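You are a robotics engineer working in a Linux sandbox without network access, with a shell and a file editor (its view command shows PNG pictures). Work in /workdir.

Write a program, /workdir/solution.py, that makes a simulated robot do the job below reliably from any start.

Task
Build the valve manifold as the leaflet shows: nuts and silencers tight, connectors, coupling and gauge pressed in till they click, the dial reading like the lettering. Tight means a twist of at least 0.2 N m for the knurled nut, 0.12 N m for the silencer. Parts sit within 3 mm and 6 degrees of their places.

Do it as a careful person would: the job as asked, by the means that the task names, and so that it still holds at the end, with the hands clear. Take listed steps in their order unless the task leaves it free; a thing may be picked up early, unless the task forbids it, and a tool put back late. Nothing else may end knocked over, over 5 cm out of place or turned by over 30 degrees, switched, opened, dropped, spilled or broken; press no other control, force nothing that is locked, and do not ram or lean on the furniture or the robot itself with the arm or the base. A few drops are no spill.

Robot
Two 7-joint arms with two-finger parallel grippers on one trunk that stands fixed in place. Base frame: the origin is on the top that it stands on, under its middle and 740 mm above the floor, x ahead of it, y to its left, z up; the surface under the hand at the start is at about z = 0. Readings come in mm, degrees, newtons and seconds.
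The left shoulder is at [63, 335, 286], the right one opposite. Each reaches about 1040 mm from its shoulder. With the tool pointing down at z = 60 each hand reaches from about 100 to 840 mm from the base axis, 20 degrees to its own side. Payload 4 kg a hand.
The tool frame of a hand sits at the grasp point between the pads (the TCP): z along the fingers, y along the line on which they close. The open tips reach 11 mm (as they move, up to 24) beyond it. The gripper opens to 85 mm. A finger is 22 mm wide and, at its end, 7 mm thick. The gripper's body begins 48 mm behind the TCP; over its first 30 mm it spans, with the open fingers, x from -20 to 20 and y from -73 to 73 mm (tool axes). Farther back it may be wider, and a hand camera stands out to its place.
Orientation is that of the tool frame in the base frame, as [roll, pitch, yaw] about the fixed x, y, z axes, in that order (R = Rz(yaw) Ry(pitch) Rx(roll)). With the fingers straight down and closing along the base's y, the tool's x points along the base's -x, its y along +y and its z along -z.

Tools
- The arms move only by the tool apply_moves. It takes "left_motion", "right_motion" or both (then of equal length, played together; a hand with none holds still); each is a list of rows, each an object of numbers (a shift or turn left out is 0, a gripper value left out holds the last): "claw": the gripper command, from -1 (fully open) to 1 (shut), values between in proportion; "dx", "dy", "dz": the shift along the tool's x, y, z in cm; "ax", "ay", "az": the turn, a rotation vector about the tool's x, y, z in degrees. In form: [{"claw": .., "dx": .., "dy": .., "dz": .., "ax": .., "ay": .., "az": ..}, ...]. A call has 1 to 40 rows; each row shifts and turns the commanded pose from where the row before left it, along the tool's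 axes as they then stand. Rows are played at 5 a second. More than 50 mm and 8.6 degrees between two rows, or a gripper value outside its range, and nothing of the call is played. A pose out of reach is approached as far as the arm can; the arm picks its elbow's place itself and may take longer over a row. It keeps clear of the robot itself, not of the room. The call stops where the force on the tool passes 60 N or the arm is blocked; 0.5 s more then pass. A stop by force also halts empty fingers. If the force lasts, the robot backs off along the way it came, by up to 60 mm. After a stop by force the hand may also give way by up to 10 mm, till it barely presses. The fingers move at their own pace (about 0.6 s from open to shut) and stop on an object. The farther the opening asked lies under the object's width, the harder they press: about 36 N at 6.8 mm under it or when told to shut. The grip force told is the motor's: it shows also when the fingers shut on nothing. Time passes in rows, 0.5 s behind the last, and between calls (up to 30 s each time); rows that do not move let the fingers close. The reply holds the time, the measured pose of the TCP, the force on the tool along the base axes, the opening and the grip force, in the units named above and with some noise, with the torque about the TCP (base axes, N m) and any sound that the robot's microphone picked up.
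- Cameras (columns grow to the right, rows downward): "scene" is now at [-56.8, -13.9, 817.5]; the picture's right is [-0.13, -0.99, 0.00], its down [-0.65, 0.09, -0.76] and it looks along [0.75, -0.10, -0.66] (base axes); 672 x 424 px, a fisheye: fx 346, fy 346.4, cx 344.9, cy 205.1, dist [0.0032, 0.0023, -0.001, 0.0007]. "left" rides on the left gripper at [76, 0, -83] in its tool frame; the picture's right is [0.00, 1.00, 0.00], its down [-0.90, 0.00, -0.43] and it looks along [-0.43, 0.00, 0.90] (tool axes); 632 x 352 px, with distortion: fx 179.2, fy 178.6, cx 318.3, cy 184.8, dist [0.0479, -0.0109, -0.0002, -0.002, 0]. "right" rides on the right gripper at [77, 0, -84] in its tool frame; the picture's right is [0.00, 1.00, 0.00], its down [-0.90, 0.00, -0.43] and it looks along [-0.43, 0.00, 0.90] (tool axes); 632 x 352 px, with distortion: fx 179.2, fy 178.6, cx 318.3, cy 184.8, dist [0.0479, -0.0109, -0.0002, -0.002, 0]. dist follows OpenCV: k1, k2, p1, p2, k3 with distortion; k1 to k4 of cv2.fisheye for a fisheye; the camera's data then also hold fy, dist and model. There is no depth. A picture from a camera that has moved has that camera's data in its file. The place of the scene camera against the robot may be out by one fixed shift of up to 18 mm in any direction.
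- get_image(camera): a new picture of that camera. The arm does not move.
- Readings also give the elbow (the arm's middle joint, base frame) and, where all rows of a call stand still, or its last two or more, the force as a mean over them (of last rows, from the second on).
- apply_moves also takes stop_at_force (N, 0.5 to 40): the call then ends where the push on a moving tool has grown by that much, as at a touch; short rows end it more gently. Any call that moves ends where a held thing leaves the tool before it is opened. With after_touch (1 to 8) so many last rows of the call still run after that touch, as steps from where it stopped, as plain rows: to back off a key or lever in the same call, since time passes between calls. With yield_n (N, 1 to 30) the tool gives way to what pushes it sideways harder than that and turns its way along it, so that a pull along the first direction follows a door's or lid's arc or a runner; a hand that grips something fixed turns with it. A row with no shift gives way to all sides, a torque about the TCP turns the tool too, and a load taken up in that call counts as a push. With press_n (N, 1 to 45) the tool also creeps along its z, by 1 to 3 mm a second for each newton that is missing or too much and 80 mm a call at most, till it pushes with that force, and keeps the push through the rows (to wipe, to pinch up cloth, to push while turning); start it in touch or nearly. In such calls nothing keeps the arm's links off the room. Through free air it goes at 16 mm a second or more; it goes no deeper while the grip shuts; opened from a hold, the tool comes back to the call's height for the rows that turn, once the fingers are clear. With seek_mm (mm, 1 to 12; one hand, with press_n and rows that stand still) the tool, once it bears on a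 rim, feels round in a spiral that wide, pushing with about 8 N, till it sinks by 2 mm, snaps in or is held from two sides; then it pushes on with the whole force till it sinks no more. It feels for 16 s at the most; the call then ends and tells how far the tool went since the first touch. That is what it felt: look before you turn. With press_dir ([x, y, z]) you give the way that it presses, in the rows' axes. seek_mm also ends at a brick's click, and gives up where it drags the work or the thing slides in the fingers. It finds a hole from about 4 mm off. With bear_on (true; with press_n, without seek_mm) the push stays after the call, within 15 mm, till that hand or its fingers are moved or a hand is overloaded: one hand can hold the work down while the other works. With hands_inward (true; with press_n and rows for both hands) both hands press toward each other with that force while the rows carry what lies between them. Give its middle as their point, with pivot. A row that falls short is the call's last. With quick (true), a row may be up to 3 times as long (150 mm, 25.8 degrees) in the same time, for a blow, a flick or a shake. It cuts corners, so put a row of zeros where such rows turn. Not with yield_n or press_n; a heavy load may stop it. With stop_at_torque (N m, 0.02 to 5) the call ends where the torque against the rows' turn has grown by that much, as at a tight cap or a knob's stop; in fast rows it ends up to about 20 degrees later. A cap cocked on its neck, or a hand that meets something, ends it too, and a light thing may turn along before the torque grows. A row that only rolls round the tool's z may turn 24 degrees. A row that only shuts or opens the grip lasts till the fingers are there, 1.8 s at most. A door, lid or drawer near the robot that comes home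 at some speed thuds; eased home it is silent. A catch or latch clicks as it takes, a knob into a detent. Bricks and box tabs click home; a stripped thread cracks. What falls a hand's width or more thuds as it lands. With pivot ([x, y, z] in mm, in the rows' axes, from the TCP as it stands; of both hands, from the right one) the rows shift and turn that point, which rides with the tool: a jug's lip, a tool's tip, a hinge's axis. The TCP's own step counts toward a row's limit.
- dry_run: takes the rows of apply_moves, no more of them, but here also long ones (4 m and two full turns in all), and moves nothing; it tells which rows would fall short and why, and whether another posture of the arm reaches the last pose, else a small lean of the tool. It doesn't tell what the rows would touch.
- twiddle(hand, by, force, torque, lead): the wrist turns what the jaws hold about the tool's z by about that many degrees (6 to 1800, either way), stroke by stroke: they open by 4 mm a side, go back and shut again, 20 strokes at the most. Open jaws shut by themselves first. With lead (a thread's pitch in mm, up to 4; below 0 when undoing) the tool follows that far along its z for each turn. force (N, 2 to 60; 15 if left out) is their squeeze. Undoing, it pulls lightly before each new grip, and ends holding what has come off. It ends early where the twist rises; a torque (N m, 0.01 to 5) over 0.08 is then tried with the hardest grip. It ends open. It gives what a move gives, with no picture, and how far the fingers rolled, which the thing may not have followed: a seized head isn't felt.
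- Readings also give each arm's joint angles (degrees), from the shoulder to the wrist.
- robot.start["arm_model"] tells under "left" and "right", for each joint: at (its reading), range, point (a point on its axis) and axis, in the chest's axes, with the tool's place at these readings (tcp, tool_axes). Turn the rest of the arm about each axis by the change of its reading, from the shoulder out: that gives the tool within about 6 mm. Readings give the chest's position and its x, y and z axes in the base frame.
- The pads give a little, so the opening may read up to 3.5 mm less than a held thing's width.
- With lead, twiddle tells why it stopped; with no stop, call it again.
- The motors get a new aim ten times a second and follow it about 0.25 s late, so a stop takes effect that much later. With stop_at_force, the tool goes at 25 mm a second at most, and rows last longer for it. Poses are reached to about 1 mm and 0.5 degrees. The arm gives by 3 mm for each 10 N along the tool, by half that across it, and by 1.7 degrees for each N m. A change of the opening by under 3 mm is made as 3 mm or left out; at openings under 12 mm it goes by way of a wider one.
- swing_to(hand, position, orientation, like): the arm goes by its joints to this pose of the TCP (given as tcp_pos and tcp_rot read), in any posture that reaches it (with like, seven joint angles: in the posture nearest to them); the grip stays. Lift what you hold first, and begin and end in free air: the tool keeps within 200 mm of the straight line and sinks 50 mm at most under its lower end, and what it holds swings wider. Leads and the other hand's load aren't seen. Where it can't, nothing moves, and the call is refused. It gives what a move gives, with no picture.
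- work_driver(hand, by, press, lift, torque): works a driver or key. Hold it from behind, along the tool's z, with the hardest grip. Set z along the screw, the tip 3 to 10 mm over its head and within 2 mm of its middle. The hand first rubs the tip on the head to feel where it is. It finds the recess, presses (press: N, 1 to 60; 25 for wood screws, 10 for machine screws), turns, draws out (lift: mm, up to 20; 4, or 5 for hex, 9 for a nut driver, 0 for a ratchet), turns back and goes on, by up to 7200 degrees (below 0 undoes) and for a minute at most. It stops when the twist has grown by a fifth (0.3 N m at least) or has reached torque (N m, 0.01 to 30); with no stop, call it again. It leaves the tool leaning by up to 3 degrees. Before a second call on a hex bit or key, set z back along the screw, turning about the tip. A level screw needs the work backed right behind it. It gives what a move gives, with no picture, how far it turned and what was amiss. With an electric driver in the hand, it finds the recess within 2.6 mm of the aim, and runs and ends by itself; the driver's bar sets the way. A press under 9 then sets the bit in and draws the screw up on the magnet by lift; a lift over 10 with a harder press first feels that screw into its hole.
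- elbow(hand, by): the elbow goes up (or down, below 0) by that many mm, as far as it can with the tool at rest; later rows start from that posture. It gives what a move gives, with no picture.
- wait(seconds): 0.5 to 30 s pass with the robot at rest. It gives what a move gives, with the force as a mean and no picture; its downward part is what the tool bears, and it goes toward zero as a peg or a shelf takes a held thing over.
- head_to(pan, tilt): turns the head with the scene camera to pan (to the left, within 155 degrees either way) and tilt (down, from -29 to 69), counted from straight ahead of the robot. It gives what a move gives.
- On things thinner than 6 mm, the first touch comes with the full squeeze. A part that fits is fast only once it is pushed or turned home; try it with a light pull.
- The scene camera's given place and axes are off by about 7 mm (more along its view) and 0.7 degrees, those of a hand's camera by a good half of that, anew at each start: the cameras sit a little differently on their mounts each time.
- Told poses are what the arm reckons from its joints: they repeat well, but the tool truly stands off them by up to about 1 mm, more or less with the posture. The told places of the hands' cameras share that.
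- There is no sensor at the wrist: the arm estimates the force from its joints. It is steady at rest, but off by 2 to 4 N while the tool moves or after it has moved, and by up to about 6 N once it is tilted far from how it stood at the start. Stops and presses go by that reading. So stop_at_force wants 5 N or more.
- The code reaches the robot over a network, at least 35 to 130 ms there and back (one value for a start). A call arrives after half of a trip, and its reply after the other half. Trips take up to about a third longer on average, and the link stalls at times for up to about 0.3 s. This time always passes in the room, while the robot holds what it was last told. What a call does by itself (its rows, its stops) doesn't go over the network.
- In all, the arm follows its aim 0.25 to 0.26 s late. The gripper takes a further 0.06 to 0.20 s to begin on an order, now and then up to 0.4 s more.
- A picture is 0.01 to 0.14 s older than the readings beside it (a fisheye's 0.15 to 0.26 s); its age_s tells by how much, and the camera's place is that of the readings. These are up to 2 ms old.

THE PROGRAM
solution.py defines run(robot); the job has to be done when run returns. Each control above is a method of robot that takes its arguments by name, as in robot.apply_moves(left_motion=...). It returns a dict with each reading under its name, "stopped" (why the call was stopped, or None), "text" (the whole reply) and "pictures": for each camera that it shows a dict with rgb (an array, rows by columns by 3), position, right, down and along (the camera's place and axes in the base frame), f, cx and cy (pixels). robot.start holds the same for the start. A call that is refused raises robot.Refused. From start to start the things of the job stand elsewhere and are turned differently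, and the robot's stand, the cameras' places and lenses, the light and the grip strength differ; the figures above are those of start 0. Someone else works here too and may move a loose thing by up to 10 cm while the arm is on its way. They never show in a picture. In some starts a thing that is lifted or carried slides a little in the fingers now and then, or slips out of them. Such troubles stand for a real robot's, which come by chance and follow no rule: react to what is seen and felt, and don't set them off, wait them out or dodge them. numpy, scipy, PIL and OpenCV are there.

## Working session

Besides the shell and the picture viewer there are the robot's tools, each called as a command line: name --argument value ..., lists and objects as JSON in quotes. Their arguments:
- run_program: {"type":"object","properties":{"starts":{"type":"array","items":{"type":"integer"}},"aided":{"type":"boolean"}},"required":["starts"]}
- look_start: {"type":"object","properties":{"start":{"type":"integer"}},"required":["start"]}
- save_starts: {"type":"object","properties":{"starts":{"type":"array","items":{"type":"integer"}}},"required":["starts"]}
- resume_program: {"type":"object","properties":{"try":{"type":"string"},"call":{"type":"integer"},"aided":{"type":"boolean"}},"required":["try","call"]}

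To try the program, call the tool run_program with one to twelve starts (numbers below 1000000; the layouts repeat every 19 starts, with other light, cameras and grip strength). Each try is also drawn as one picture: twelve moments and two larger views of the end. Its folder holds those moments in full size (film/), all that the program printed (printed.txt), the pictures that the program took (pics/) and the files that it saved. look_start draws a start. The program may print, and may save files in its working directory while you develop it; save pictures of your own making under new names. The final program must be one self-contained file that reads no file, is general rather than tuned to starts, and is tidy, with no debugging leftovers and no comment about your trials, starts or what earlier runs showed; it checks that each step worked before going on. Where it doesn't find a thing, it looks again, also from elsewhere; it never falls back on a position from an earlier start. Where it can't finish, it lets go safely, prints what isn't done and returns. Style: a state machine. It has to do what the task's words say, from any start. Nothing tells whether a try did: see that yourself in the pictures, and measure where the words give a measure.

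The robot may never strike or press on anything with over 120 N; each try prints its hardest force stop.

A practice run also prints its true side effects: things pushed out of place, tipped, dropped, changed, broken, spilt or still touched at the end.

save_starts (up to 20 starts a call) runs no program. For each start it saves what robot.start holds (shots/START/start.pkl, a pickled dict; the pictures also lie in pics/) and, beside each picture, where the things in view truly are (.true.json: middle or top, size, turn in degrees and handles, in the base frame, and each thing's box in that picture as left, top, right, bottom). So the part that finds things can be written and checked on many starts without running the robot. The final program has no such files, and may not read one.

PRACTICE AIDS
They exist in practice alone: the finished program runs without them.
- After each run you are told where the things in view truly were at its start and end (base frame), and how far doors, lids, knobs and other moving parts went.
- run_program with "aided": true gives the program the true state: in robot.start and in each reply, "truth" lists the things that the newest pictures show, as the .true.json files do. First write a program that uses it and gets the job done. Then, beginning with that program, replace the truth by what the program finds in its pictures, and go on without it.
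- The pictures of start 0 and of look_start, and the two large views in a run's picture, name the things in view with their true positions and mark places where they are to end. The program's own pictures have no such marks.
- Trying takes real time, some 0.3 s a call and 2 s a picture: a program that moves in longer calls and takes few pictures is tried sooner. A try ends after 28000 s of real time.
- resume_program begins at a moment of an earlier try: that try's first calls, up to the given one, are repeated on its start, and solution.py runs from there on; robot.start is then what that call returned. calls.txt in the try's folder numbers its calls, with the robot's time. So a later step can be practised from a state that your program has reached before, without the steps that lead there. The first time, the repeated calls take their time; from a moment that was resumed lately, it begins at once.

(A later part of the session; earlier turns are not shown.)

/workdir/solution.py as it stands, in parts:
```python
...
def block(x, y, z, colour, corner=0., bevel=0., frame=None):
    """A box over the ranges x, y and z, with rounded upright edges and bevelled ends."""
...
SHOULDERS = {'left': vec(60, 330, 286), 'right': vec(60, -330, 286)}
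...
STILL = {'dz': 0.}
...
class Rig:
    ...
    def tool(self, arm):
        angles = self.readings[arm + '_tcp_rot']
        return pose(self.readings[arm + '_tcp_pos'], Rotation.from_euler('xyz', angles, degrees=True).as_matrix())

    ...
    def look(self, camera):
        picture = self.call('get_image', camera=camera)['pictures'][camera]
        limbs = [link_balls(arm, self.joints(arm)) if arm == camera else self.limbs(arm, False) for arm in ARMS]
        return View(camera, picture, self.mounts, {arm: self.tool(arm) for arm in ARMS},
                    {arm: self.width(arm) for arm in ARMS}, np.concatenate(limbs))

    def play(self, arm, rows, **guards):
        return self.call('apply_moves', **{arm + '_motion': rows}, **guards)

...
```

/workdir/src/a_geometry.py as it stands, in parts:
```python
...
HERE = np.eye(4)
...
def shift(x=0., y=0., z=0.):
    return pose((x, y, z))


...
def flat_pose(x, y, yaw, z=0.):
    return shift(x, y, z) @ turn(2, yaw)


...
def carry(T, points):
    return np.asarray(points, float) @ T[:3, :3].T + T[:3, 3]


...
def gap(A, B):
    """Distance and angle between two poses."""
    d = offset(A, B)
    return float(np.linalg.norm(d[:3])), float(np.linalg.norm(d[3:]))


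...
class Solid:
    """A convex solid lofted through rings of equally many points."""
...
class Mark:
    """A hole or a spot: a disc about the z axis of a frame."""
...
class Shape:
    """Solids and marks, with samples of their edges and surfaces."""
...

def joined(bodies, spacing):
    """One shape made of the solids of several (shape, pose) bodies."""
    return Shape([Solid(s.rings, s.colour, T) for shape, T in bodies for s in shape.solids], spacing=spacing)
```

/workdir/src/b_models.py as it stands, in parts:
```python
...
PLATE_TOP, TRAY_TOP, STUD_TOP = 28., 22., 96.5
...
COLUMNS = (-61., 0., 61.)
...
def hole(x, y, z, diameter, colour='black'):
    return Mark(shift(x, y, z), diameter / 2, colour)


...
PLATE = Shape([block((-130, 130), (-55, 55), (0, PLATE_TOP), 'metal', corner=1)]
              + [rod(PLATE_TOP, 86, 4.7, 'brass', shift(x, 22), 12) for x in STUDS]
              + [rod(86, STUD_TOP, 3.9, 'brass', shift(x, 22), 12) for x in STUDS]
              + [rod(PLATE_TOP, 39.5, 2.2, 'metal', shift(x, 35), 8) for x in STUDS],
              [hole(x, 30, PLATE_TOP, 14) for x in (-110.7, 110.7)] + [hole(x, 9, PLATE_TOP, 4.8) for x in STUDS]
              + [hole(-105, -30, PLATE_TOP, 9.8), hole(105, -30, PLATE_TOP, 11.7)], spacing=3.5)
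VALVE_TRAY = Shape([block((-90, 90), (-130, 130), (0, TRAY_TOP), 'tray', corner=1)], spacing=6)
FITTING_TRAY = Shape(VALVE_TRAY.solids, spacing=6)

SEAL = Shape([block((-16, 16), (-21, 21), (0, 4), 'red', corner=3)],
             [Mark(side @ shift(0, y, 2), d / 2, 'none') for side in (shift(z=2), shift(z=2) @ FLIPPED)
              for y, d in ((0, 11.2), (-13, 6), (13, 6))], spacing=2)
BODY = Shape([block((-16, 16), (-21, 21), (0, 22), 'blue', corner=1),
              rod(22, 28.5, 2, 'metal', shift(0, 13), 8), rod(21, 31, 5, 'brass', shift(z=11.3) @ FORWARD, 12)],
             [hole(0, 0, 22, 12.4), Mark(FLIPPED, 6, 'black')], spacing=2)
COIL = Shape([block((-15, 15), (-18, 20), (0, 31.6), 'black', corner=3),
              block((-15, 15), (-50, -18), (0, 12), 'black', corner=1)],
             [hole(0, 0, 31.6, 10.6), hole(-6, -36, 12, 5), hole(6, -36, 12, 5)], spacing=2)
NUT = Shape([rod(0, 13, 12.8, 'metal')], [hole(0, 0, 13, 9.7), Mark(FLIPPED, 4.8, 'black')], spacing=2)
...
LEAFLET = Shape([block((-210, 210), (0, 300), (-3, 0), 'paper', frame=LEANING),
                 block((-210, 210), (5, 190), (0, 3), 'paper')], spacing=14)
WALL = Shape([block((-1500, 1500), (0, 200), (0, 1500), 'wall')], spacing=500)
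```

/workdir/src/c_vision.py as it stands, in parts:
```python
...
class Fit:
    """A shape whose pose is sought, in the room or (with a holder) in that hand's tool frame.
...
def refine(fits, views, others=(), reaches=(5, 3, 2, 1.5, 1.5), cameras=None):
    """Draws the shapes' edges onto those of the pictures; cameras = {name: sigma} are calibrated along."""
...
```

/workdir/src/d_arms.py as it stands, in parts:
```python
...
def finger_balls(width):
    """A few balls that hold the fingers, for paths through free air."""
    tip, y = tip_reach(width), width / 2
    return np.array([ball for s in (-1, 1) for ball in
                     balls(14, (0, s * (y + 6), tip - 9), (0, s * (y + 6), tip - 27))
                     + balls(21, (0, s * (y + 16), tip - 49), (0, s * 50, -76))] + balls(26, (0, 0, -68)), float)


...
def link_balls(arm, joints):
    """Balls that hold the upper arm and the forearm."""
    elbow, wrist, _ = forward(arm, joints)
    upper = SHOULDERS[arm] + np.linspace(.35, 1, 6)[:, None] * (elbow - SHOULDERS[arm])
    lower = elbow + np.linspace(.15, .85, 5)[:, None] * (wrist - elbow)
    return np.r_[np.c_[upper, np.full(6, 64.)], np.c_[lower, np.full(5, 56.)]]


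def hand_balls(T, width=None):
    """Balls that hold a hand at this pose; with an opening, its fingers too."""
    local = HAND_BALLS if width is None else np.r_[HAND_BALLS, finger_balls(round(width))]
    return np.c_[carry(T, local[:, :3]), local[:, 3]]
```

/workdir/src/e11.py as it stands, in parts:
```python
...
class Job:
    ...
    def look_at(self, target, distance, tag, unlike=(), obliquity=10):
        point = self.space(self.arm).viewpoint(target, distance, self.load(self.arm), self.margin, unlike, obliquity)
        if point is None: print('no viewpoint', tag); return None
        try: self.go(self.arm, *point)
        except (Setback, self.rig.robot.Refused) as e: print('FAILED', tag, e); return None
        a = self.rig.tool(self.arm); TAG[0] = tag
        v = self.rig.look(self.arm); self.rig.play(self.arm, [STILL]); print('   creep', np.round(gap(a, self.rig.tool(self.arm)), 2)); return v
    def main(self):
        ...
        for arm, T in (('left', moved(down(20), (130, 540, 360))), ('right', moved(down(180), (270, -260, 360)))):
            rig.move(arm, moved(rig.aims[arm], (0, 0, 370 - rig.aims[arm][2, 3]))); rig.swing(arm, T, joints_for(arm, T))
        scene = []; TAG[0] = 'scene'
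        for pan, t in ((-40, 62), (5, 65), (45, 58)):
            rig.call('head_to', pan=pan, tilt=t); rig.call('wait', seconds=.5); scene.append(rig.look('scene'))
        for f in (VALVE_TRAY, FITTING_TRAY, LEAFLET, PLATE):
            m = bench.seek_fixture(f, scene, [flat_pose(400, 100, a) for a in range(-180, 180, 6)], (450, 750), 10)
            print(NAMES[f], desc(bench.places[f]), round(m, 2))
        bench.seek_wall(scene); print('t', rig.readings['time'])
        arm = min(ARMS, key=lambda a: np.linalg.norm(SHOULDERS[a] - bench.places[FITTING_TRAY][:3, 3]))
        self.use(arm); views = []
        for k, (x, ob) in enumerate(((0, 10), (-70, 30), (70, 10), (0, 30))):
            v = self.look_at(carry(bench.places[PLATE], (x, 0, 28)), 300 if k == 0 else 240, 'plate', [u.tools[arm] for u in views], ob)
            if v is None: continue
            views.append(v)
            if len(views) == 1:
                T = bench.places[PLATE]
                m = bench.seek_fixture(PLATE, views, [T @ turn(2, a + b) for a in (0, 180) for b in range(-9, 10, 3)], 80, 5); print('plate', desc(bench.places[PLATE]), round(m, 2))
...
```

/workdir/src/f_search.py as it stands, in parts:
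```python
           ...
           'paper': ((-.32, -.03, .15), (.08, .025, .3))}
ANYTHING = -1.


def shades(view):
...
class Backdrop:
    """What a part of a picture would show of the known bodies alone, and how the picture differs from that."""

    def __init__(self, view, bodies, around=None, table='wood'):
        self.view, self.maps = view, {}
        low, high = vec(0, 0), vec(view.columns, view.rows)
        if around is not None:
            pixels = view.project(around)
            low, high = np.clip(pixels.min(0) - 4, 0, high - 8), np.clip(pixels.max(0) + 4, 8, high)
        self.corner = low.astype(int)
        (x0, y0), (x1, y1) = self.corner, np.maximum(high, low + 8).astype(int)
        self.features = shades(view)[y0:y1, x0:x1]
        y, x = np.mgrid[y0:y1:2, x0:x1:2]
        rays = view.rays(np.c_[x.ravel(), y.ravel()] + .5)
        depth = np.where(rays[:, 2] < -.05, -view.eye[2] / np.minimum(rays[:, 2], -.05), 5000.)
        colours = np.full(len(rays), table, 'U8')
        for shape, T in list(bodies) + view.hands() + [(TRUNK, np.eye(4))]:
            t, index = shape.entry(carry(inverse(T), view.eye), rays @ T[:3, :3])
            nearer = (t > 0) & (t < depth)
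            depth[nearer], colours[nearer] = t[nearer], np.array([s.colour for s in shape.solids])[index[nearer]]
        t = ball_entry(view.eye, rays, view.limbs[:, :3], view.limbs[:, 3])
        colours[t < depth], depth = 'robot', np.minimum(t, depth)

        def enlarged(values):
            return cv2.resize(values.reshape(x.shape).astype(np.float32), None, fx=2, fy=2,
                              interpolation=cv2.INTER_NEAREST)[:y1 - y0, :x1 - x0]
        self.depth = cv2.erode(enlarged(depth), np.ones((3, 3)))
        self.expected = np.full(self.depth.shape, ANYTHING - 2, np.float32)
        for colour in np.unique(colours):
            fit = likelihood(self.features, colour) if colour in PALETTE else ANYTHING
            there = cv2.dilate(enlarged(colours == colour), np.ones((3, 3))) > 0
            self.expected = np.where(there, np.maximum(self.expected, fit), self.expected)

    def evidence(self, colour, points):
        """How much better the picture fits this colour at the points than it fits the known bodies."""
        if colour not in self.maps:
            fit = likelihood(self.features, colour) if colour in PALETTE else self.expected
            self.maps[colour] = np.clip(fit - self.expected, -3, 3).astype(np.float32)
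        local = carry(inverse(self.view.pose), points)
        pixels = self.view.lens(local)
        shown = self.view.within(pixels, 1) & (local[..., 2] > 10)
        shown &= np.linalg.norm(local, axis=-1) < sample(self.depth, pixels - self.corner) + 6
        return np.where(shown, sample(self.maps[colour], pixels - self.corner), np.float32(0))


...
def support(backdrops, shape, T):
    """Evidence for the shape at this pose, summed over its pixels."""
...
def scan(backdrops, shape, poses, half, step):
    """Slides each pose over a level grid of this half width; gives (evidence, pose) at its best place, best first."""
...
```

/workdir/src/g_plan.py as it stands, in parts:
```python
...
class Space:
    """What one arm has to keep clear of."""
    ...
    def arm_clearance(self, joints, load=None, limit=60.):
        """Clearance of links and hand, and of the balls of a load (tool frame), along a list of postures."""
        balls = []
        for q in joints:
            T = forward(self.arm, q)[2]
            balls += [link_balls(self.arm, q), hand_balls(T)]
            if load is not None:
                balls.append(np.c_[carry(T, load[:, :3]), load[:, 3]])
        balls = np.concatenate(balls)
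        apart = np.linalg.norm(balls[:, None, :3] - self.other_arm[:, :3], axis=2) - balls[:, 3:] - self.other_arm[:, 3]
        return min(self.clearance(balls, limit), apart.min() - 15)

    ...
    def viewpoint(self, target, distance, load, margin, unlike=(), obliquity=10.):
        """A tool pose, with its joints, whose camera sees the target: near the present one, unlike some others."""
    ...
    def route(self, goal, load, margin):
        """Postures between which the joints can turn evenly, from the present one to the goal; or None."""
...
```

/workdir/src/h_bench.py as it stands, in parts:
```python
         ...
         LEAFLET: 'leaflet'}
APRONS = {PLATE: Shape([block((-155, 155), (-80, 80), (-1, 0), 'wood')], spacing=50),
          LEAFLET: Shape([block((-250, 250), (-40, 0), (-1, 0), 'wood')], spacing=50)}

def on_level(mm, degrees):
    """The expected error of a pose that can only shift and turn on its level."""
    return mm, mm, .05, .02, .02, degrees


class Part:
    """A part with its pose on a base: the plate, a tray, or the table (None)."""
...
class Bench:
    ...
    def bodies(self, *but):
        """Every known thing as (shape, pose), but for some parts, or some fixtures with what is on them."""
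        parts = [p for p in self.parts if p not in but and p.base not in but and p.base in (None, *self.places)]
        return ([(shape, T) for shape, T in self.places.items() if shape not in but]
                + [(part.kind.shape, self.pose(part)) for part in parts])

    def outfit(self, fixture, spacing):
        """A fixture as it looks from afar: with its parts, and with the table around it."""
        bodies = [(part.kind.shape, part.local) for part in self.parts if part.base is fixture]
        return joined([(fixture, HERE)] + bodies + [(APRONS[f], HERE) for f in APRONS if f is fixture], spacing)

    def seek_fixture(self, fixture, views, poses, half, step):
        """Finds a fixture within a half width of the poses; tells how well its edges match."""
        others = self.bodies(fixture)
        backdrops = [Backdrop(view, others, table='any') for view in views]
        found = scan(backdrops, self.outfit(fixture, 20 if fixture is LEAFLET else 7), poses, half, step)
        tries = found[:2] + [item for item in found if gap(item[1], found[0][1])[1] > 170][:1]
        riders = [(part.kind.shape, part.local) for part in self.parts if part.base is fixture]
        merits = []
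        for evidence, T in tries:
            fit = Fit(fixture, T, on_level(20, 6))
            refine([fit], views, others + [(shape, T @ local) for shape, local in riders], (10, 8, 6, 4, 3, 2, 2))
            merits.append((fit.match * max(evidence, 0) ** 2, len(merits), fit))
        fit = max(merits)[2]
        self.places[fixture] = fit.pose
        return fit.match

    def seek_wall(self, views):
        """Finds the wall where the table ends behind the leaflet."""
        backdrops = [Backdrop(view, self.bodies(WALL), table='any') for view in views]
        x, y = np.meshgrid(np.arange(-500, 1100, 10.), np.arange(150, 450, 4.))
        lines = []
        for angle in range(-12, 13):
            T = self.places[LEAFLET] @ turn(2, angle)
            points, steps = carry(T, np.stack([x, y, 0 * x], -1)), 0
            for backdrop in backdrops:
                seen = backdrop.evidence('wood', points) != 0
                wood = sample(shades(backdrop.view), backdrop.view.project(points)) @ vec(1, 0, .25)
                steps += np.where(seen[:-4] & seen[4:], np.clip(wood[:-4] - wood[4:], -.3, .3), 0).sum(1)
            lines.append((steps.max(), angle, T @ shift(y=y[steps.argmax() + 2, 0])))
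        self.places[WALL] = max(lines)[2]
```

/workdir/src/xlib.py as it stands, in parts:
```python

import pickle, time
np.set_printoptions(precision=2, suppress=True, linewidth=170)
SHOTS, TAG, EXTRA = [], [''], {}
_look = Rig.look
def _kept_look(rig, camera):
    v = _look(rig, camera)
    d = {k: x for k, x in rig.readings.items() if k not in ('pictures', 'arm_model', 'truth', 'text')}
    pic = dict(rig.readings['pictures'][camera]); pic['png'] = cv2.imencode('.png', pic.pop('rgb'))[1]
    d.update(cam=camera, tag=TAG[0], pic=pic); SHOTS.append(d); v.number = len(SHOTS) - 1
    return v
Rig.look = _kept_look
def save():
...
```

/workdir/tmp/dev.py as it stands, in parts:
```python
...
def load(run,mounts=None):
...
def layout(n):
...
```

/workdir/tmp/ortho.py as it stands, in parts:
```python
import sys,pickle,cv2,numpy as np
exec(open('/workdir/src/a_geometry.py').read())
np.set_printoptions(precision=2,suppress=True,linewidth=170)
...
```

```bash
cd /workdir && python - <<'E'
p='src/g_plan.py'; s=open(p).read()
s=s.replace("balls += [link_balls(self.arm, q), hand_balls(T)]","balls += [link_balls(self.arm, q)[2:], hand_balls(T)]")
open(p,'w').write(s)
p='src/h_bench.py'; s=open(p).read()
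old=s[s.index("        others = self.bodies(fixture)\n"):s.index("        fit = max(merits)[2]")]
new='''        others, outfit = self.bodies(fixture), self.outfit(fixture, 20 if fixture is LEAFLET else 6)
        backdrops = [Backdrop(view, others, table='any') for view in views]
        found = [T for _, T in scan(backdrops, outfit, poses, half, step)]
        riders = [(part.kind.shape, part.local) for part in self.parts if part.base is fixture]
        merits = []
        for T in found[:2] + [T for T in found if gap(T, found[0])[1] > 170][:1]:
            fit = Fit(fixture, T, on_level(20, 6))
            refine([fit], views, others + [(shape, T @ local) for shape, local in riders], (10, 8, 6, 4, 3, 2, 2))
            merits.append((support(backdrops, outfit, fit.pose) * (3 + fit.match), len(merits), fit))
'''
s=s.replace(old,new)
open(p,'w').write(s)
E
cat > tmp/t1.py <<'E'
exec(open('/workdir/tmp/dev.py').read())
class K:
    def __init__(s, shape): s.shape = shape
def mkbench():
    b=Bench()
    for x in COLUMNS:
        b.parts += [Part(K(sh), VALVE_TRAY, shift(x, y, z)) for sh, y, z in ((SEAL,-98.7,29),(BODY,-18.5,22),(COIL,89.4,22))]
        b.parts.append(Part(K(NUT), FITTING_TRAY, shift(x, -104.7, 22)))
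    return b
SV=pickle.load(open('/workdir/tmp/survey.pkl','rb'))
for n in list(range(19))+[38,39]:
    b=mkbench(); V=layout(n)[6:9] if n<19 else load(f'014_start{n}')[0]; t=time.time(); line=f'{n}'
    for k,f in enumerate((VALVE_TRAY, FITTING_TRAY, LEAFLET, PLATE)):
        m=b.seek_fixture(f,V,[flat_pose(400,100,a) for a in range(-180,180,6)],(450,750),10)
        line+=f' | {m:.2f} {np.round(gap(b.places[f],SV[n%19][k]))}'
    b.seek_wall(V); t1=time.time()-t; t=time.time()
    v=V[0]; arm='left'
    sp=Space(arm,b.bodies(),np.r_[link_balls('right',np.array(v.raw['right_joint angles'])),hand_balls(v.tools['right'],85)],np.array(v.raw['left_joint angles']))
    p=sp.viewpoint(carry(b.places[PLATE],(0,0,28)),300,finger_balls(85),50)
    r=p and sp.route(p[1],finger_balls(85),50)
    print(line,round(t1,1),p and p[0][:3,3].round(),r and len(r),round(time.time()-t,2),flush=True)
E
python tmp/t1.py
```

```text
0 | 0.59 [2. 2.] | 0.64 [1. 0.] | 0.61 [0. 0.] | 0.60 [0. 0.] 7.4 [ 402. -163.  213.] 1 0.05
1 | 0.74 [0. 0.] | 0.63 [1. 0.] | 0.54 [0. 0.] | 0.55 [1. 1.] 7.4 [221. -20. 240.] 1 0.02
2 | 0.70 [1. 1.] | 0.54 [3. 1.] | 0.64 [2. 0.] | 0.60 [0. 0.] 7.1 [323.  57. 240.] 1 0.02
3 | 0.49 [2. 1.] | 0.42 [  8. 178.] | 0.43 [6. 2.] | 0.45 [0. 0.] 7.4 [ 308. -100.  206.] 1 0.07
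4 | 0.78 [620. 174.] | 0.70 [435.  99.] | 0.18 [715. 174.] | 0.47 [429.  57.] 7.4 [772. 153. 219.] 1 0.01
5 | 0.59 [0. 0.] | 0.64 [0. 0.] | 0.61 [2. 0.] | 0.43 [1. 0.] 7.2 [228.  48. 240.] 1 0.02
6 | 0.61 [620. 174.] | 0.38 [631.  37.] | 0.64 [1. 0.] | 0.54 [0. 2.] 7.2 [509. 280. 240.] 1 0.01
7 | 0.62 [1. 1.] | 0.64 [2. 0.] | 0.67 [1. 0.] | 0.57 [0. 0.] 7.2 [167.  -7. 240.] 1 0.02
8 | 0.68 [1. 0.] | 0.58 [1. 0.] | 0.47 [6. 0.] | 0.54 [2. 2.] 7.2 [429. 242. 240.] 1 0.01
9 | 0.53 [1. 0.] | 0.45 [2. 4.] | 0.55 [11.  3.] | 0.60 [7. 0.] 7.1 [ 304. -109.  206.] 1 0.07
10 | 0.48 [609. 175.] | 0.35 [331.  91.] | 0.57 [1. 0.] | 0.38 [11.  0.] 7.1 [393. 288. 240.] 1 0.01
11 | 0.61 [613. 167.] | 0.40 [411.  94.] | 0.74 [0. 0.] | 0.55 [1. 1.] 7.3 [311. 246. 240.] 1 0.01
12 | 0.68 [663. 174.] | 0.59 [457.  96.] | 0.12 [735. 175.] | 0.42 [481. 117.] 7.0 [772. 165. 219.] 1 0.01
13 | 0.82 [2. 0.] | 0.72 [1. 1.] | 0.65 [0. 0.] | 0.46 [0. 0.] 6.8 [433. 248. 240.] 1 0.01
14 | 0.58 [5. 3.] | 0.44 [3. 2.] | 0.48 [2. 0.] | 0.47 [  3. 180.] 7.0 [ 376. -165.  213.] 1 0.05
15 | 0.54 [664. 172.] | 0.45 [333.  92.] | 0.44 [6. 3.] | 0.43 [1. 4.] 7.3 [521. 346. 240.] 1 0.01
16 | 0.60 [1. 0.] | 0.59 [0. 0.] | 0.49 [2. 0.] | 0.48 [2. 4.] 7.0 [250.   1. 240.] 1 0.02
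17 | 0.77 [0. 0.] | 0.95 [1. 0.] | 0.86 [0. 0.] | 0.90 [0. 0.] 6.9 [258.  19. 240.] 1 0.02
18 | 0.60 [7. 0.] | 0.73 [1. 0.] | 0.55 [2. 0.] | 0.41 [1. 3.] 7.3 [404. 306. 240.] 1 0.01
38 | 0.37 [28.  0.] | 0.36 [ 19. 176.] | 0.48 [16.  1.] | 0.39 [22.  1.] 7.3 [328. -86. 219.] 1 0.05
39 | 0.56 [16.  0.] | 0.56 [5. 0.] | 0.57 [17.  1.] | 0.53 [14.  1.] 7.0 [196.  26. 240.] 1 0.02
```

```bash
cd /workdir && python - <<'E'
p='src/a_geometry.py'; s=open(p).read()
s=s[:s.index("def joined(")]+'''def joined(bodies, spacing):
    """One shape made of several (shape, pose) bodies."""
    return Shape([Solid(s.rings, s.colour, T) for shape, T in bodies for s in shape.solids],
                 [Mark(T @ m.frame, m.radius, m.colour) for shape, T in bodies for m in shape.marks], spacing)
'''
open(p,'w').write(s)
p='src/f_search.py'; s=open(p).read()
s=s.replace("ANYTHING = -1.\n","ANYTHING = -1.\nTELLING = {'tray': .25}\n")
s=s.replace("np.clip(fit - self.expected, -3, 3).astype(np.float32)","np.clip(fit - self.expected, -3, 3).astype(np.float32) * TELLING.get(colour, 1)")
open(p,'w').write(s)
p='src/h_bench.py'; s=open(p).read()
old=s[s.index("    def outfit("):s.index("    def seek_wall(")]
new='''    def outfit(self, fixture):
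        """A fixture and the parts on it, as bodies in its own frame."""
        return [(fixture, HERE)] + [(part.kind.shape, part.local) for part in self.parts if part.base is fixture]

    def seek_fixture(self, fixture, views, poses, half, step):
        """Finds a fixture within a half width of the poses; tells how well its edges match."""
        others, outfit = self.bodies(fixture), self.outfit(fixture)
        apron = [(APRONS[fixture], HERE)] if fixture in APRONS else []
        backdrops = [Backdrop(view, others, table='any') for view in views]
        found = [T for _, T in scan(backdrops, joined(outfit + apron, max(fixture.spacing, 7)), poses, half, step)]
        shape, fits = joined(outfit, max(fixture.spacing / 2, 3.5)), []
        for T in found[:2] + [T for T in found if gap(T, found[0])[1] > 170 and fixture is not LEAFLET][:1]:
            fits += refine([Fit(shape, T, on_level(20, 6))], views, others, (10, 8, 6, 4, 3, 2, 2))
        fit = max(fits, key=lambda fit: fit.match * fit.seen)
        self.places[fixture] = fit.pose
        return fit.match

'''
s=s.replace(old,new)
open(p,'w').write(s)
p='src/b_models.py'; s=open(p).read()
s=s.replace("FITTING_TRAY = Shape(VALVE_TRAY.solids, spacing=6)","""FITTING_TRAY = Shape(VALVE_TRAY.solids, [hole(x, 33, TRAY_TOP, 13) for x in COLUMNS] + [hole(0, 97, TRAY_TOP, 11)],
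                     spacing=6)""")
s=s.replace("'paper')], spacing=14)","'paper')], spacing=20)")
open(p,'w').write(s)
E
python tmp/t1.py
```

```text
0 | 0.55 [2. 0.] | 0.62 [0. 0.] | 0.62 [0. 0.] | 0.60 [0. 0.] 6.3 [ 402. -163.  213.] 1 0.04
1 | 0.68 [0. 0.] | 0.59 [4. 0.] | 0.54 [1. 0.] | 0.56 [0. 0.] 6.2 [222. -20. 240.] 1 0.02
2 | 0.64 [0. 0.] | 0.52 [1. 1.] | 0.68 [2. 0.] | 0.60 [0. 0.] 6.4 [323.  57. 240.] 1 0.02
3 | 0.43 [0. 0.] | 0.47 [22.  0.] | 0.46 [6. 2.] | 0.45 [0. 0.] 6.5 [ 308. -100.  206.] 1 0.07
4 | 0.85 [0. 0.] | 0.75 [0. 0.] | 0.81 [0. 0.] | 0.79 [0. 0.] 6.1 [456. 280. 240.] 1 0.01
5 | 0.56 [0. 0.] | 0.60 [9. 1.] | 0.63 [2. 0.] | 0.43 [1. 0.] 6.1 [228.  48. 240.] 1 0.02
6 | 0.52 [2. 1.] | 0.55 [1. 0.] | 0.63 [0. 0.] | 0.53 [0. 0.] 6.1 [510. 280. 240.] 1 0.01
7 | 0.68 [0. 0.] | 0.54 [1. 0.] | 0.68 [1. 0.] | 0.57 [0. 0.] 6.2 [167.  -7. 240.] 1 0.02
8 | 0.65 [0. 0.] | 0.54 [1. 1.] | 0.48 [7. 0.] | 0.58 [0. 0.] 6.2 [427. 243. 240.] 1 0.01
9 | 0.46 [2. 2.] | 0.08 [1387.   78.] | 0.52 [10.  3.] | 0.57 [0. 0.] 6.2 [ 299. -103.  206.] 1 0.06
10 | 0.57 [1. 0.] | 0.46 [1. 0.] | 0.54 [0. 0.] | 0.52 [0. 0.] 5.8 [394. 276. 240.] 1 0.01
11 | 0.62 [1. 0.] | 0.55 [1. 0.] | 0.73 [0. 0.] | 0.61 [0. 0.] 5.8 [310. 246. 240.] 1 0.01
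12 | 0.65 [0. 0.] | 0.63 [0. 0.] | 0.59 [1. 0.] | 0.45 [3. 2.] 5.7 [443. 413. 240.] 1 0.01
13 | 0.74 [1. 0.] | 0.63 [0. 0.] | 0.65 [0. 0.] | 0.46 [0. 0.] 5.9 [433. 248. 240.] 1 0.01
14 | 0.54 [6. 3.] | 0.50 [0. 0.] | 0.47 [6. 3.] | 0.47 [  3. 180.] 6.0 [ 376. -165.  213.] 1 0.04
15 | 0.54 [1. 2.] | 0.48 [1. 0.] | 0.47 [1. 0.] | 0.46 [0. 0.] 5.9 [520. 347. 240.] 1 0.01
16 | 0.56 [1. 0.] | 0.60 [0. 0.] | 0.48 [2. 0.] | 0.48 [2. 4.] 5.7 [250.   1. 240.] 1 0.02
17 | 0.75 [0. 0.] | 0.84 [1. 0.] | 0.85 [0. 0.] | 0.90 [0. 0.] 6.0 [258.  19. 240.] 1 0.02
18 | 0.59 [7. 1.] | 0.65 [7. 0.] | 0.56 [2. 1.] | 0.40 [1. 0.] 6.0 [404. 306. 240.] 1 0.01
38 | 0.48 [37.  0.] | 0.48 [25.  0.] | 0.45 [19.  0.] | 0.39 [22.  1.] 6.3 [328. -86. 219.] 1 0.05
39 | 0.54 [15.  0.] | 0.58 [15.  1.] | 0.55 [17.  1.] | 0.53 [14.  1.] 6.2 [196.  26. 240.] 1 0.02
```

```bash
cd /workdir && python - <<'E'
p='src/h_bench.py'; s=open(p).read()
old=s[s.index("APRONS = "):s.index("\n\n\ndef on_level")]
new='''APRONS = {fixture: Shape([block(x, y, (-1, 0), 'wood')], spacing=50) for fixture, x, y in (
    (PLATE, (-155, 155), (-80, 80)), (LEAFLET, (-250, 250), (-40, 0)),
    (VALVE_TRAY, (-102, 102), (-142, 142)), (FITTING_TRAY, (-102, 102), (-142, 142)))}'''
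s=s.replace(old,new)
s=s.replace("        apron = [(APRONS[fixture], HERE)] if fixture in APRONS else []\n","        setting = joined(outfit + [(APRONS[fixture], HERE)], max(fixture.spacing, 7))\n")
s=s.replace("scan(backdrops, joined(outfit + apron, max(fixture.spacing, 7)), poses, half, step)","scan(backdrops, setting, poses, half, step)")
open(p,'w').write(s)
E
python tmp/t1.py | cut -c1-110; cat src/[a-h]_*.py src/xlib.py src/e11.py > solution.py
```

```text
0 | 0.55 [2. 0.] | 0.42 [399.  90.] | 0.61 [0. 0.] | 0.60 [0. 0.] 6.4 [ 402. -163.  213.] 1 0.04
1 | 0.68 [0. 0.] | 0.58 [5. 1.] | 0.54 [1. 0.] | 0.56 [0. 0.] 6.4 [222. -20. 240.] 1 0.02
2 | 0.64 [0. 0.] | 0.52 [1. 1.] | 0.68 [2. 0.] | 0.60 [0. 0.] 6.3 [323.  57. 240.] 1 0.02
3 | 0.43 [0. 0.] | 0.37 [470.  90.] | 0.45 [6. 2.] | 0.45 [0. 0.] 6.7 [ 308. -100.  206.] 1 0.07
4 | 0.85 [0. 0.] | 0.75 [0. 0.] | 0.81 [0. 0.] | 0.79 [0. 0.] 6.7 [456. 280. 240.] 1 0.01
5 | 0.56 [0. 0.] | 0.58 [10.  0.] | 0.63 [2. 0.] | 0.43 [1. 0.] 6.8 [228.  48. 240.] 1 0.02
6 | 0.52 [2. 1.] | 0.55 [6. 1.] | 0.63 [0. 0.] | 0.53 [0. 0.] 6.7 [510. 280. 240.] 1 0.01
7 | 0.68 [0. 0.] | 0.54 [1. 0.] | 0.68 [1. 0.] | 0.57 [0. 0.] 6.9 [167.  -7. 240.] 1 0.02
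8 | 0.65 [0. 0.] | 0.56 [327.  95.] | 0.66 [1. 0.] | 0.58 [0. 0.] 6.6 [427. 243. 240.] 1 0.01
9 | 0.46 [2. 2.] | 0.45 [504.  90.] | 0.50 [9. 3.] | 0.57 [0. 0.] 6.5 [ 299. -103.  206.] 1 0.06
10 | 0.57 [1. 0.] | 0.43 [12.  1.] | 0.54 [0. 0.] | 0.52 [0. 0.] 6.3 [394. 276. 240.] 1 0.01
11 | 0.62 [1. 0.] | 0.55 [4. 0.] | 0.73 [0. 0.] | 0.61 [0. 0.] 6.4 [310. 246. 240.] 1 0.01
12 | 0.65 [0. 0.] | 0.63 [0. 0.] | 0.59 [1. 0.] | 0.45 [3. 2.] 6.7 [443. 413. 240.] 1 0.01
13 | 0.74 [1. 0.] | 0.63 [0. 0.] | 0.65 [0. 0.] | 0.46 [0. 0.] 6.7 [433. 248. 240.] 1 0.01
14 | 0.54 [6. 3.] | 0.50 [0. 0.] | 0.47 [6. 3.] | 0.47 [  3. 180.] 6.6 [ 376. -165.  213.] 1 0.05
15 | 0.54 [1. 0.] | 0.51 [3. 1.] | 0.47 [1. 0.] | 0.46 [0. 0.] 6.5 [520. 347. 240.] 1 0.01
16 | 0.56 [1. 0.] | 0.44 [6. 2.] | 0.48 [2. 0.] | 0.48 [2. 4.] 6.9 [250.   1. 240.] 1 0.02
17 | 0.75 [0. 0.] | 0.84 [1. 0.] | 0.85 [0. 0.] | 0.90 [0. 0.] 6.9 [258.  19. 240.] 1 0.02
18 | 0.59 [7. 0.] | 0.65 [7. 0.] | 0.56 [2. 1.] | 0.40 [1. 0.] 6.9 [404. 306. 240.] 1 0.01
38 | 0.48 [37.  0.] | 0.48 [25.  0.] | 0.45 [19.  0.] | 0.39 [22.  1.] 6.7 [328. -86. 219.] 1 0.05
39 | 0.54 [15.  0.] | 0.44 [16.  1.] | 0.55 [17.  1.] | 0.53 [14.  1.] 6.5 [196.  26. 240.] 1 0.02
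```

run_program --starts '[42]'

```text
start 42: the program ran to its end; ended at 71 s after 40 calls; force stops 0; side effects: none; picture: runs/015_start42/film.png
truly, at the start (base frame, mm): valve manifold middle [428.0, 308.0, 49.0], turned 5.0 degrees; seal plate middle [629.0, 613.0, 31.0], turned -137.0 degrees; valve body middle [680.0, 558.0, 37.0], turned -137.0 degrees; solenoid coil middle [747.0, 486.0, 38.0], turned -137.0 degrees; seal plate middle [584.0, 571.0, 31.0], turned -137.0 degrees; valve body middle [636.0, 516.0, 37.0], turned -137.0 degrees; solenoid coil middle [702.0, 444.0, 38.0], turned -137.0 degrees; seal plate middle [540.0, 529.0, 31.0], turned -137.0 degrees; valve body middle [591.0, 474.0, 37.0], turned -137.0 degrees; solenoid coil middle [658.0, 403.0, 38.0], turned -137.0 degrees; knurled nut middle [199.0, 157.0, 29.0], turned 138.0 degrees; coil connector middle [247.0, 113.0, 31.0], turned -132.0 degrees; knurled nut middle [158.0, 112.0, 29.0], turned 138.0 degrees; coil connector middle [374.0, 65.0, 12.0], turned 110.0 degrees; knurled nut middle [117.0, 67.0, 29.0], turned 138.0 degrees; coil connector middle [165.0, 22.0, 31.0], turned -132.0 degrees
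truly, at the end (base frame, mm): valve manifold middle [428.0, 308.0, 49.0], turned 5.0 degrees; seal plate middle [629.0, 613.0, 31.0], turned -137.0 degrees; valve body middle [680.0, 558.0, 37.0], turned -137.0 degrees; solenoid coil middle [747.0, 486.0, 38.0], turned -137.0 degrees; seal plate middle [584.0, 571.0, 31.0], turned -137.0 degrees; valve body middle [636.0, 516.0, 37.0], turned -137.0 degrees; solenoid coil middle [702.0, 444.0, 38.0], turned -137.0 degrees; seal plate middle [540.0, 529.0, 31.0], turned -137.0 degrees; valve body middle [591.0, 474.0, 37.0], turned -137.0 degrees; solenoid coil middle [658.0, 403.0, 38.0], turned -137.0 degrees; knurled nut middle [199.0, 157.0, 29.0], turned 138.0 degrees; coil connector middle [247.0, 113.0, 31.0], turned -132.0 degrees; knurled nut middle [158.0, 112.0, 29.0], turned 138.0 degrees; coil connector middle [374.0, 65.0, 12.0], turned 110.0 degrees; knurled nut middle [117.0, 67.0, 29.0], turned 138.0 degrees; coil connector middle [165.0, 22.0, 31.0], turned -132.0 degrees
tray of valve parts p[640.2 521.3  -0. ] yaw-131.9 tilt0.0 0.49
tray of fittings p[229.9  69.5   0. ] yaw-132.1 tilt0.0 0.49
leaflet p[660.3 256.    0. ] yaw-139.6 tilt0.0 0.47
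manifold plate p[426.8 335.6  -0. ] yaw5.3 tilt0.0 0.7
t 21.7
  swing right [ 295. -244.  380.] travel 18 dt 8.4 off [0.6 0.2] dq 1.4 
  swing left [448. 324. 240.] travel 71 dt 3.9 off [0.8 0.1] dq 0.7 
   creep [0.54 0.  ]
plate p[428.5 303.9  -0. ] yaw4.6 tilt0.0 0.9
  swing left [381. 311. 163.] travel 117 dt 6.9 off [0.6 0.2] dq 1.8 
   creep [0.1 0. ]
  swing left [498. 344. 181.] travel 126 dt 7.1 off [0.8 0.2] dq 1.5 
   creep [0.22 0.  ]
  swing left [531. 358. 202.] travel 36 dt 2.5 off [0.5 0.1] dq 0.5 
  swing left [545. 371. 124.] travel 36 dt 2.5 off [0.5 0.3] dq 2.2 
   creep [0.24 0.14]
calib p[428.8 307.5  -0. ] yaw4.4 tilt0.0 0.93 [ 2.79 -1.14 -3.24 -0.19  0.1   0.26] t 56.3
  swing left [545. 372. 174.] travel 6 dt 1.2 off [0.7 0. ] dq 2.9 
  swing left [216. 183. 212.] travel 81 dt 4.3 off [0.2 0.2] dq 2.1 
   creep [0.24 0.1 ]
B p[233.5  42.2  -0. ] yaw-132.6 tilt0.0 0.93
  swing left [386.  19. 212.] travel 37 dt 2.7 off [0.3 0.2] dq 1.9 
   creep [0.1  0.14]
  swing left [349. -36. 191.] travel 21 dt 1.8 off [0.6 0.2] dq 2.6 
   creep [0.24 0.11]
  swing left [200.  65. 191.] travel 25 dt 1.9 off [0.3 0.2] dq 0.6 
   creep [0.42 0.14]
t 71.4
```

```bash
cd /workdir && python - <<'E'
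p='src/f_search.py'; s=open(p).read()
s=s.replace("TELLING = {'tray': .25}\n","")
s=s.replace(".astype(np.float32) * TELLING.get(colour, 1)",".astype(np.float32)\n            self.maps[colour] *= 4 if colour in self.telling else 1")
s=s.replace("def __init__(self, view, bodies, around=None, table='wood'):\n        self.view, self.maps = view, {}","def __init__(self, view, bodies, around=None, table='wood', telling=()):\n        self.view, self.telling, self.maps = view, telling, {}")
open(p,'w').write(s)
p='src/h_bench.py'; s=open(p).read()
old=s[s.index("        backdrops = [Backdrop(view, others, table='any') for view in views]\n        found"):s.index("        self.places[fixture] = fit.pose")]
new='''        backdrops = [Backdrop(view, others, table='any', telling=('red', 'blue')) for view in views]
        found = scan(backdrops, setting, poses, half, step)
        turned_round = [item for item in found if gap(item[1], found[0][1])[1] > 170 and fixture is not LEAFLET]
        shape, merits = joined(outfit, max(fixture.spacing / 2, 3.5)), []
        for evidence, T in found[:2] + turned_round[:1]:
            fit, = refine([Fit(shape, T, on_level(20, 6))], views, others, (10, 8, 6, 4, 3, 2, 2))
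            merits.append((fit.match * max(evidence, 1) ** .5, -len(merits), fit))
        fit = max(merits)[2]
'''
s=s.replace(old,new)
open(p,'w').write(s)
E
sed -i 's/+\[38,39\]:/+[38,39,42,50]:/' tmp/t1.py; python tmp/t1.py | cut -c1-110; cat src/[a-h]_*.py src/xlib.py src/e11.py > solution.py
```

```text
0 | 0.55 [2. 0.] | 0.62 [0. 0.] | 0.62 [0. 0.] | 0.60 [0. 0.] 7.0 [ 402. -163.  213.] 1 0.04
1 | 0.68 [0. 0.] | 0.57 [5. 1.] | 0.54 [1. 0.] | 0.56 [0. 0.] 6.8 [222. -20. 240.] 1 0.02
2 | 0.64 [0. 0.] | 0.52 [1. 1.] | 0.68 [2. 0.] | 0.60 [0. 0.] 6.8 [323.  57. 240.] 1 0.02
3 | 0.43 [0. 0.] | 0.47 [24.  1.] | 0.46 [6. 2.] | 0.45 [0. 0.] 7.1 [ 308. -100.  206.] 1 0.07
4 | 0.84 [0. 0.] | 0.75 [0. 0.] | 0.81 [0. 0.] | 0.79 [0. 0.] 7.1 [456. 280. 240.] 1 0.01
5 | 0.54 [1. 0.] | 0.58 [10.  0.] | 0.63 [2. 0.] | 0.43 [1. 0.] 6.8 [228.  48. 240.] 1 0.02
6 | 0.53 [3. 1.] | 0.55 [6. 1.] | 0.63 [0. 0.] | 0.53 [0. 0.] 7.0 [510. 280. 240.] 1 0.01
7 | 0.68 [0. 0.] | 0.54 [1. 0.] | 0.68 [1. 0.] | 0.57 [0. 0.] 7.1 [167.  -7. 240.] 1 0.02
8 | 0.65 [0. 0.] | 0.52 [0. 0.] | 0.48 [7. 0.] | 0.58 [0. 0.] 7.2 [427. 243. 240.] 1 0.01
9 | 0.44 [2. 0.] | 0.45 [4. 2.] | 0.52 [10.  3.] | 0.57 [0. 0.] 7.3 [ 299. -103.  206.] 1 0.07
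10 | 0.57 [1. 0.] | 0.46 [1. 0.] | 0.54 [0. 0.] | 0.52 [0. 0.] 7.2 [394. 276. 240.] 1 0.01
11 | 0.62 [1. 0.] | 0.59 [5. 2.] | 0.73 [0. 0.] | 0.61 [0. 0.] 7.6 [310. 246. 240.] 1 0.02
12 | 0.65 [0. 0.] | 0.63 [0. 0.] | 0.59 [1. 0.] | 0.45 [3. 2.] 7.5 [443. 413. 240.] 1 0.01
13 | 0.74 [1. 0.] | 0.63 [0. 0.] | 0.65 [0. 0.] | 0.46 [0. 0.] 7.2 [433. 248. 240.] 1 0.02
14 | 0.43 [2. 4.] | 0.50 [0. 0.] | 0.47 [6. 3.] | 0.47 [  3. 180.] 7.4 [ 376. -165.  213.] 1 0.05
15 | 0.54 [1. 2.] | 0.51 [3. 1.] | 0.47 [1. 0.] | 0.46 [0. 0.] 7.1 [520. 347. 240.] 1 0.01
16 | 0.56 [1. 0.] | 0.44 [6. 2.] | 0.48 [2. 0.] | 0.48 [2. 4.] 7.4 [250.   1. 240.] 1 0.02
17 | 0.75 [0. 0.] | 0.84 [1. 0.] | 0.85 [0. 0.] | 0.90 [0. 0.] 7.1 [258.  19. 240.] 1 0.02
18 | 0.59 [7. 0.] | 0.65 [7. 0.] | 0.56 [2. 1.] | 0.40 [1. 0.] 7.3 [404. 306. 240.] 1 0.01
38 | 0.48 [37.  0.] | 0.48 [25.  0.] | 0.45 [19.  0.] | 0.39 [22.  1.] 7.3 [328. -86. 219.] 1 0.06
39 | 0.54 [15.  0.] | 0.58 [15.  1.] | 0.55 [17.  1.] | 0.53 [14.  1.] 7.0 [196.  26. 240.] 1 0.02
42 | 0.50 [43.  1.] | 0.50 [44.  0.] | 0.50 [47.  1.] | 0.67 [45.  1.] 7.2 [448. 324. 240.] 1 0.01
50 | 0.67 [8. 0.] | 0.62 [16.  1.] | 0.64 [15.  2.] | 0.50 [22.  0.] 7.0 [423. 407. 240.] 1 0.01
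```

```bash
cd /workdir && python - <<'E'
p='src/xlib.py'; s=open(p).read()
s=s.replace("('pictures', 'arm_model', 'truth', 'text')","('pictures', 'arm_model', 'text')")
s+='''_log = []
def print(*a):
    if not _log: _log.append(open('log.txt', 'w'))
    _log[0].write(' '.join(map(str, a)) + '\\n'); _log[0].flush()
'''
open(p,'w').write(s)
p='src/e11.py'; s=open(p).read()
s=s.replace("v = self.rig.look(self.arm); self.rig.play(self.arm, [STILL]); print('   creep', np.round(gap(a, self.rig.tool(self.arm)), 2)); return v","self.rig.play(self.arm, [STILL]); return self.rig.look(self.arm)")
s=s.replace("        print('t', rig.readings['time'])\n        EXTRA","""        self.look_at(carry(bench.places[FITTING_TRAY], (0, 30, 0)), 220, 'Bc')
        if np.linalg.norm(SHOULDERS[arm] - bench.places[VALVE_TRAY][:3, 3]) < 800:
            self.look_at(carry(bench.places[VALVE_TRAY], (0, -20, 0)), 260, 'A')
        print('t', rig.readings['time'])
        EXTRA""")
open(p,'w').write(s)
E
cat src/[a-h]_*.py src/xlib.py src/e11.py > solution.py; python -c "import solution"
```

```text
(no output)
```

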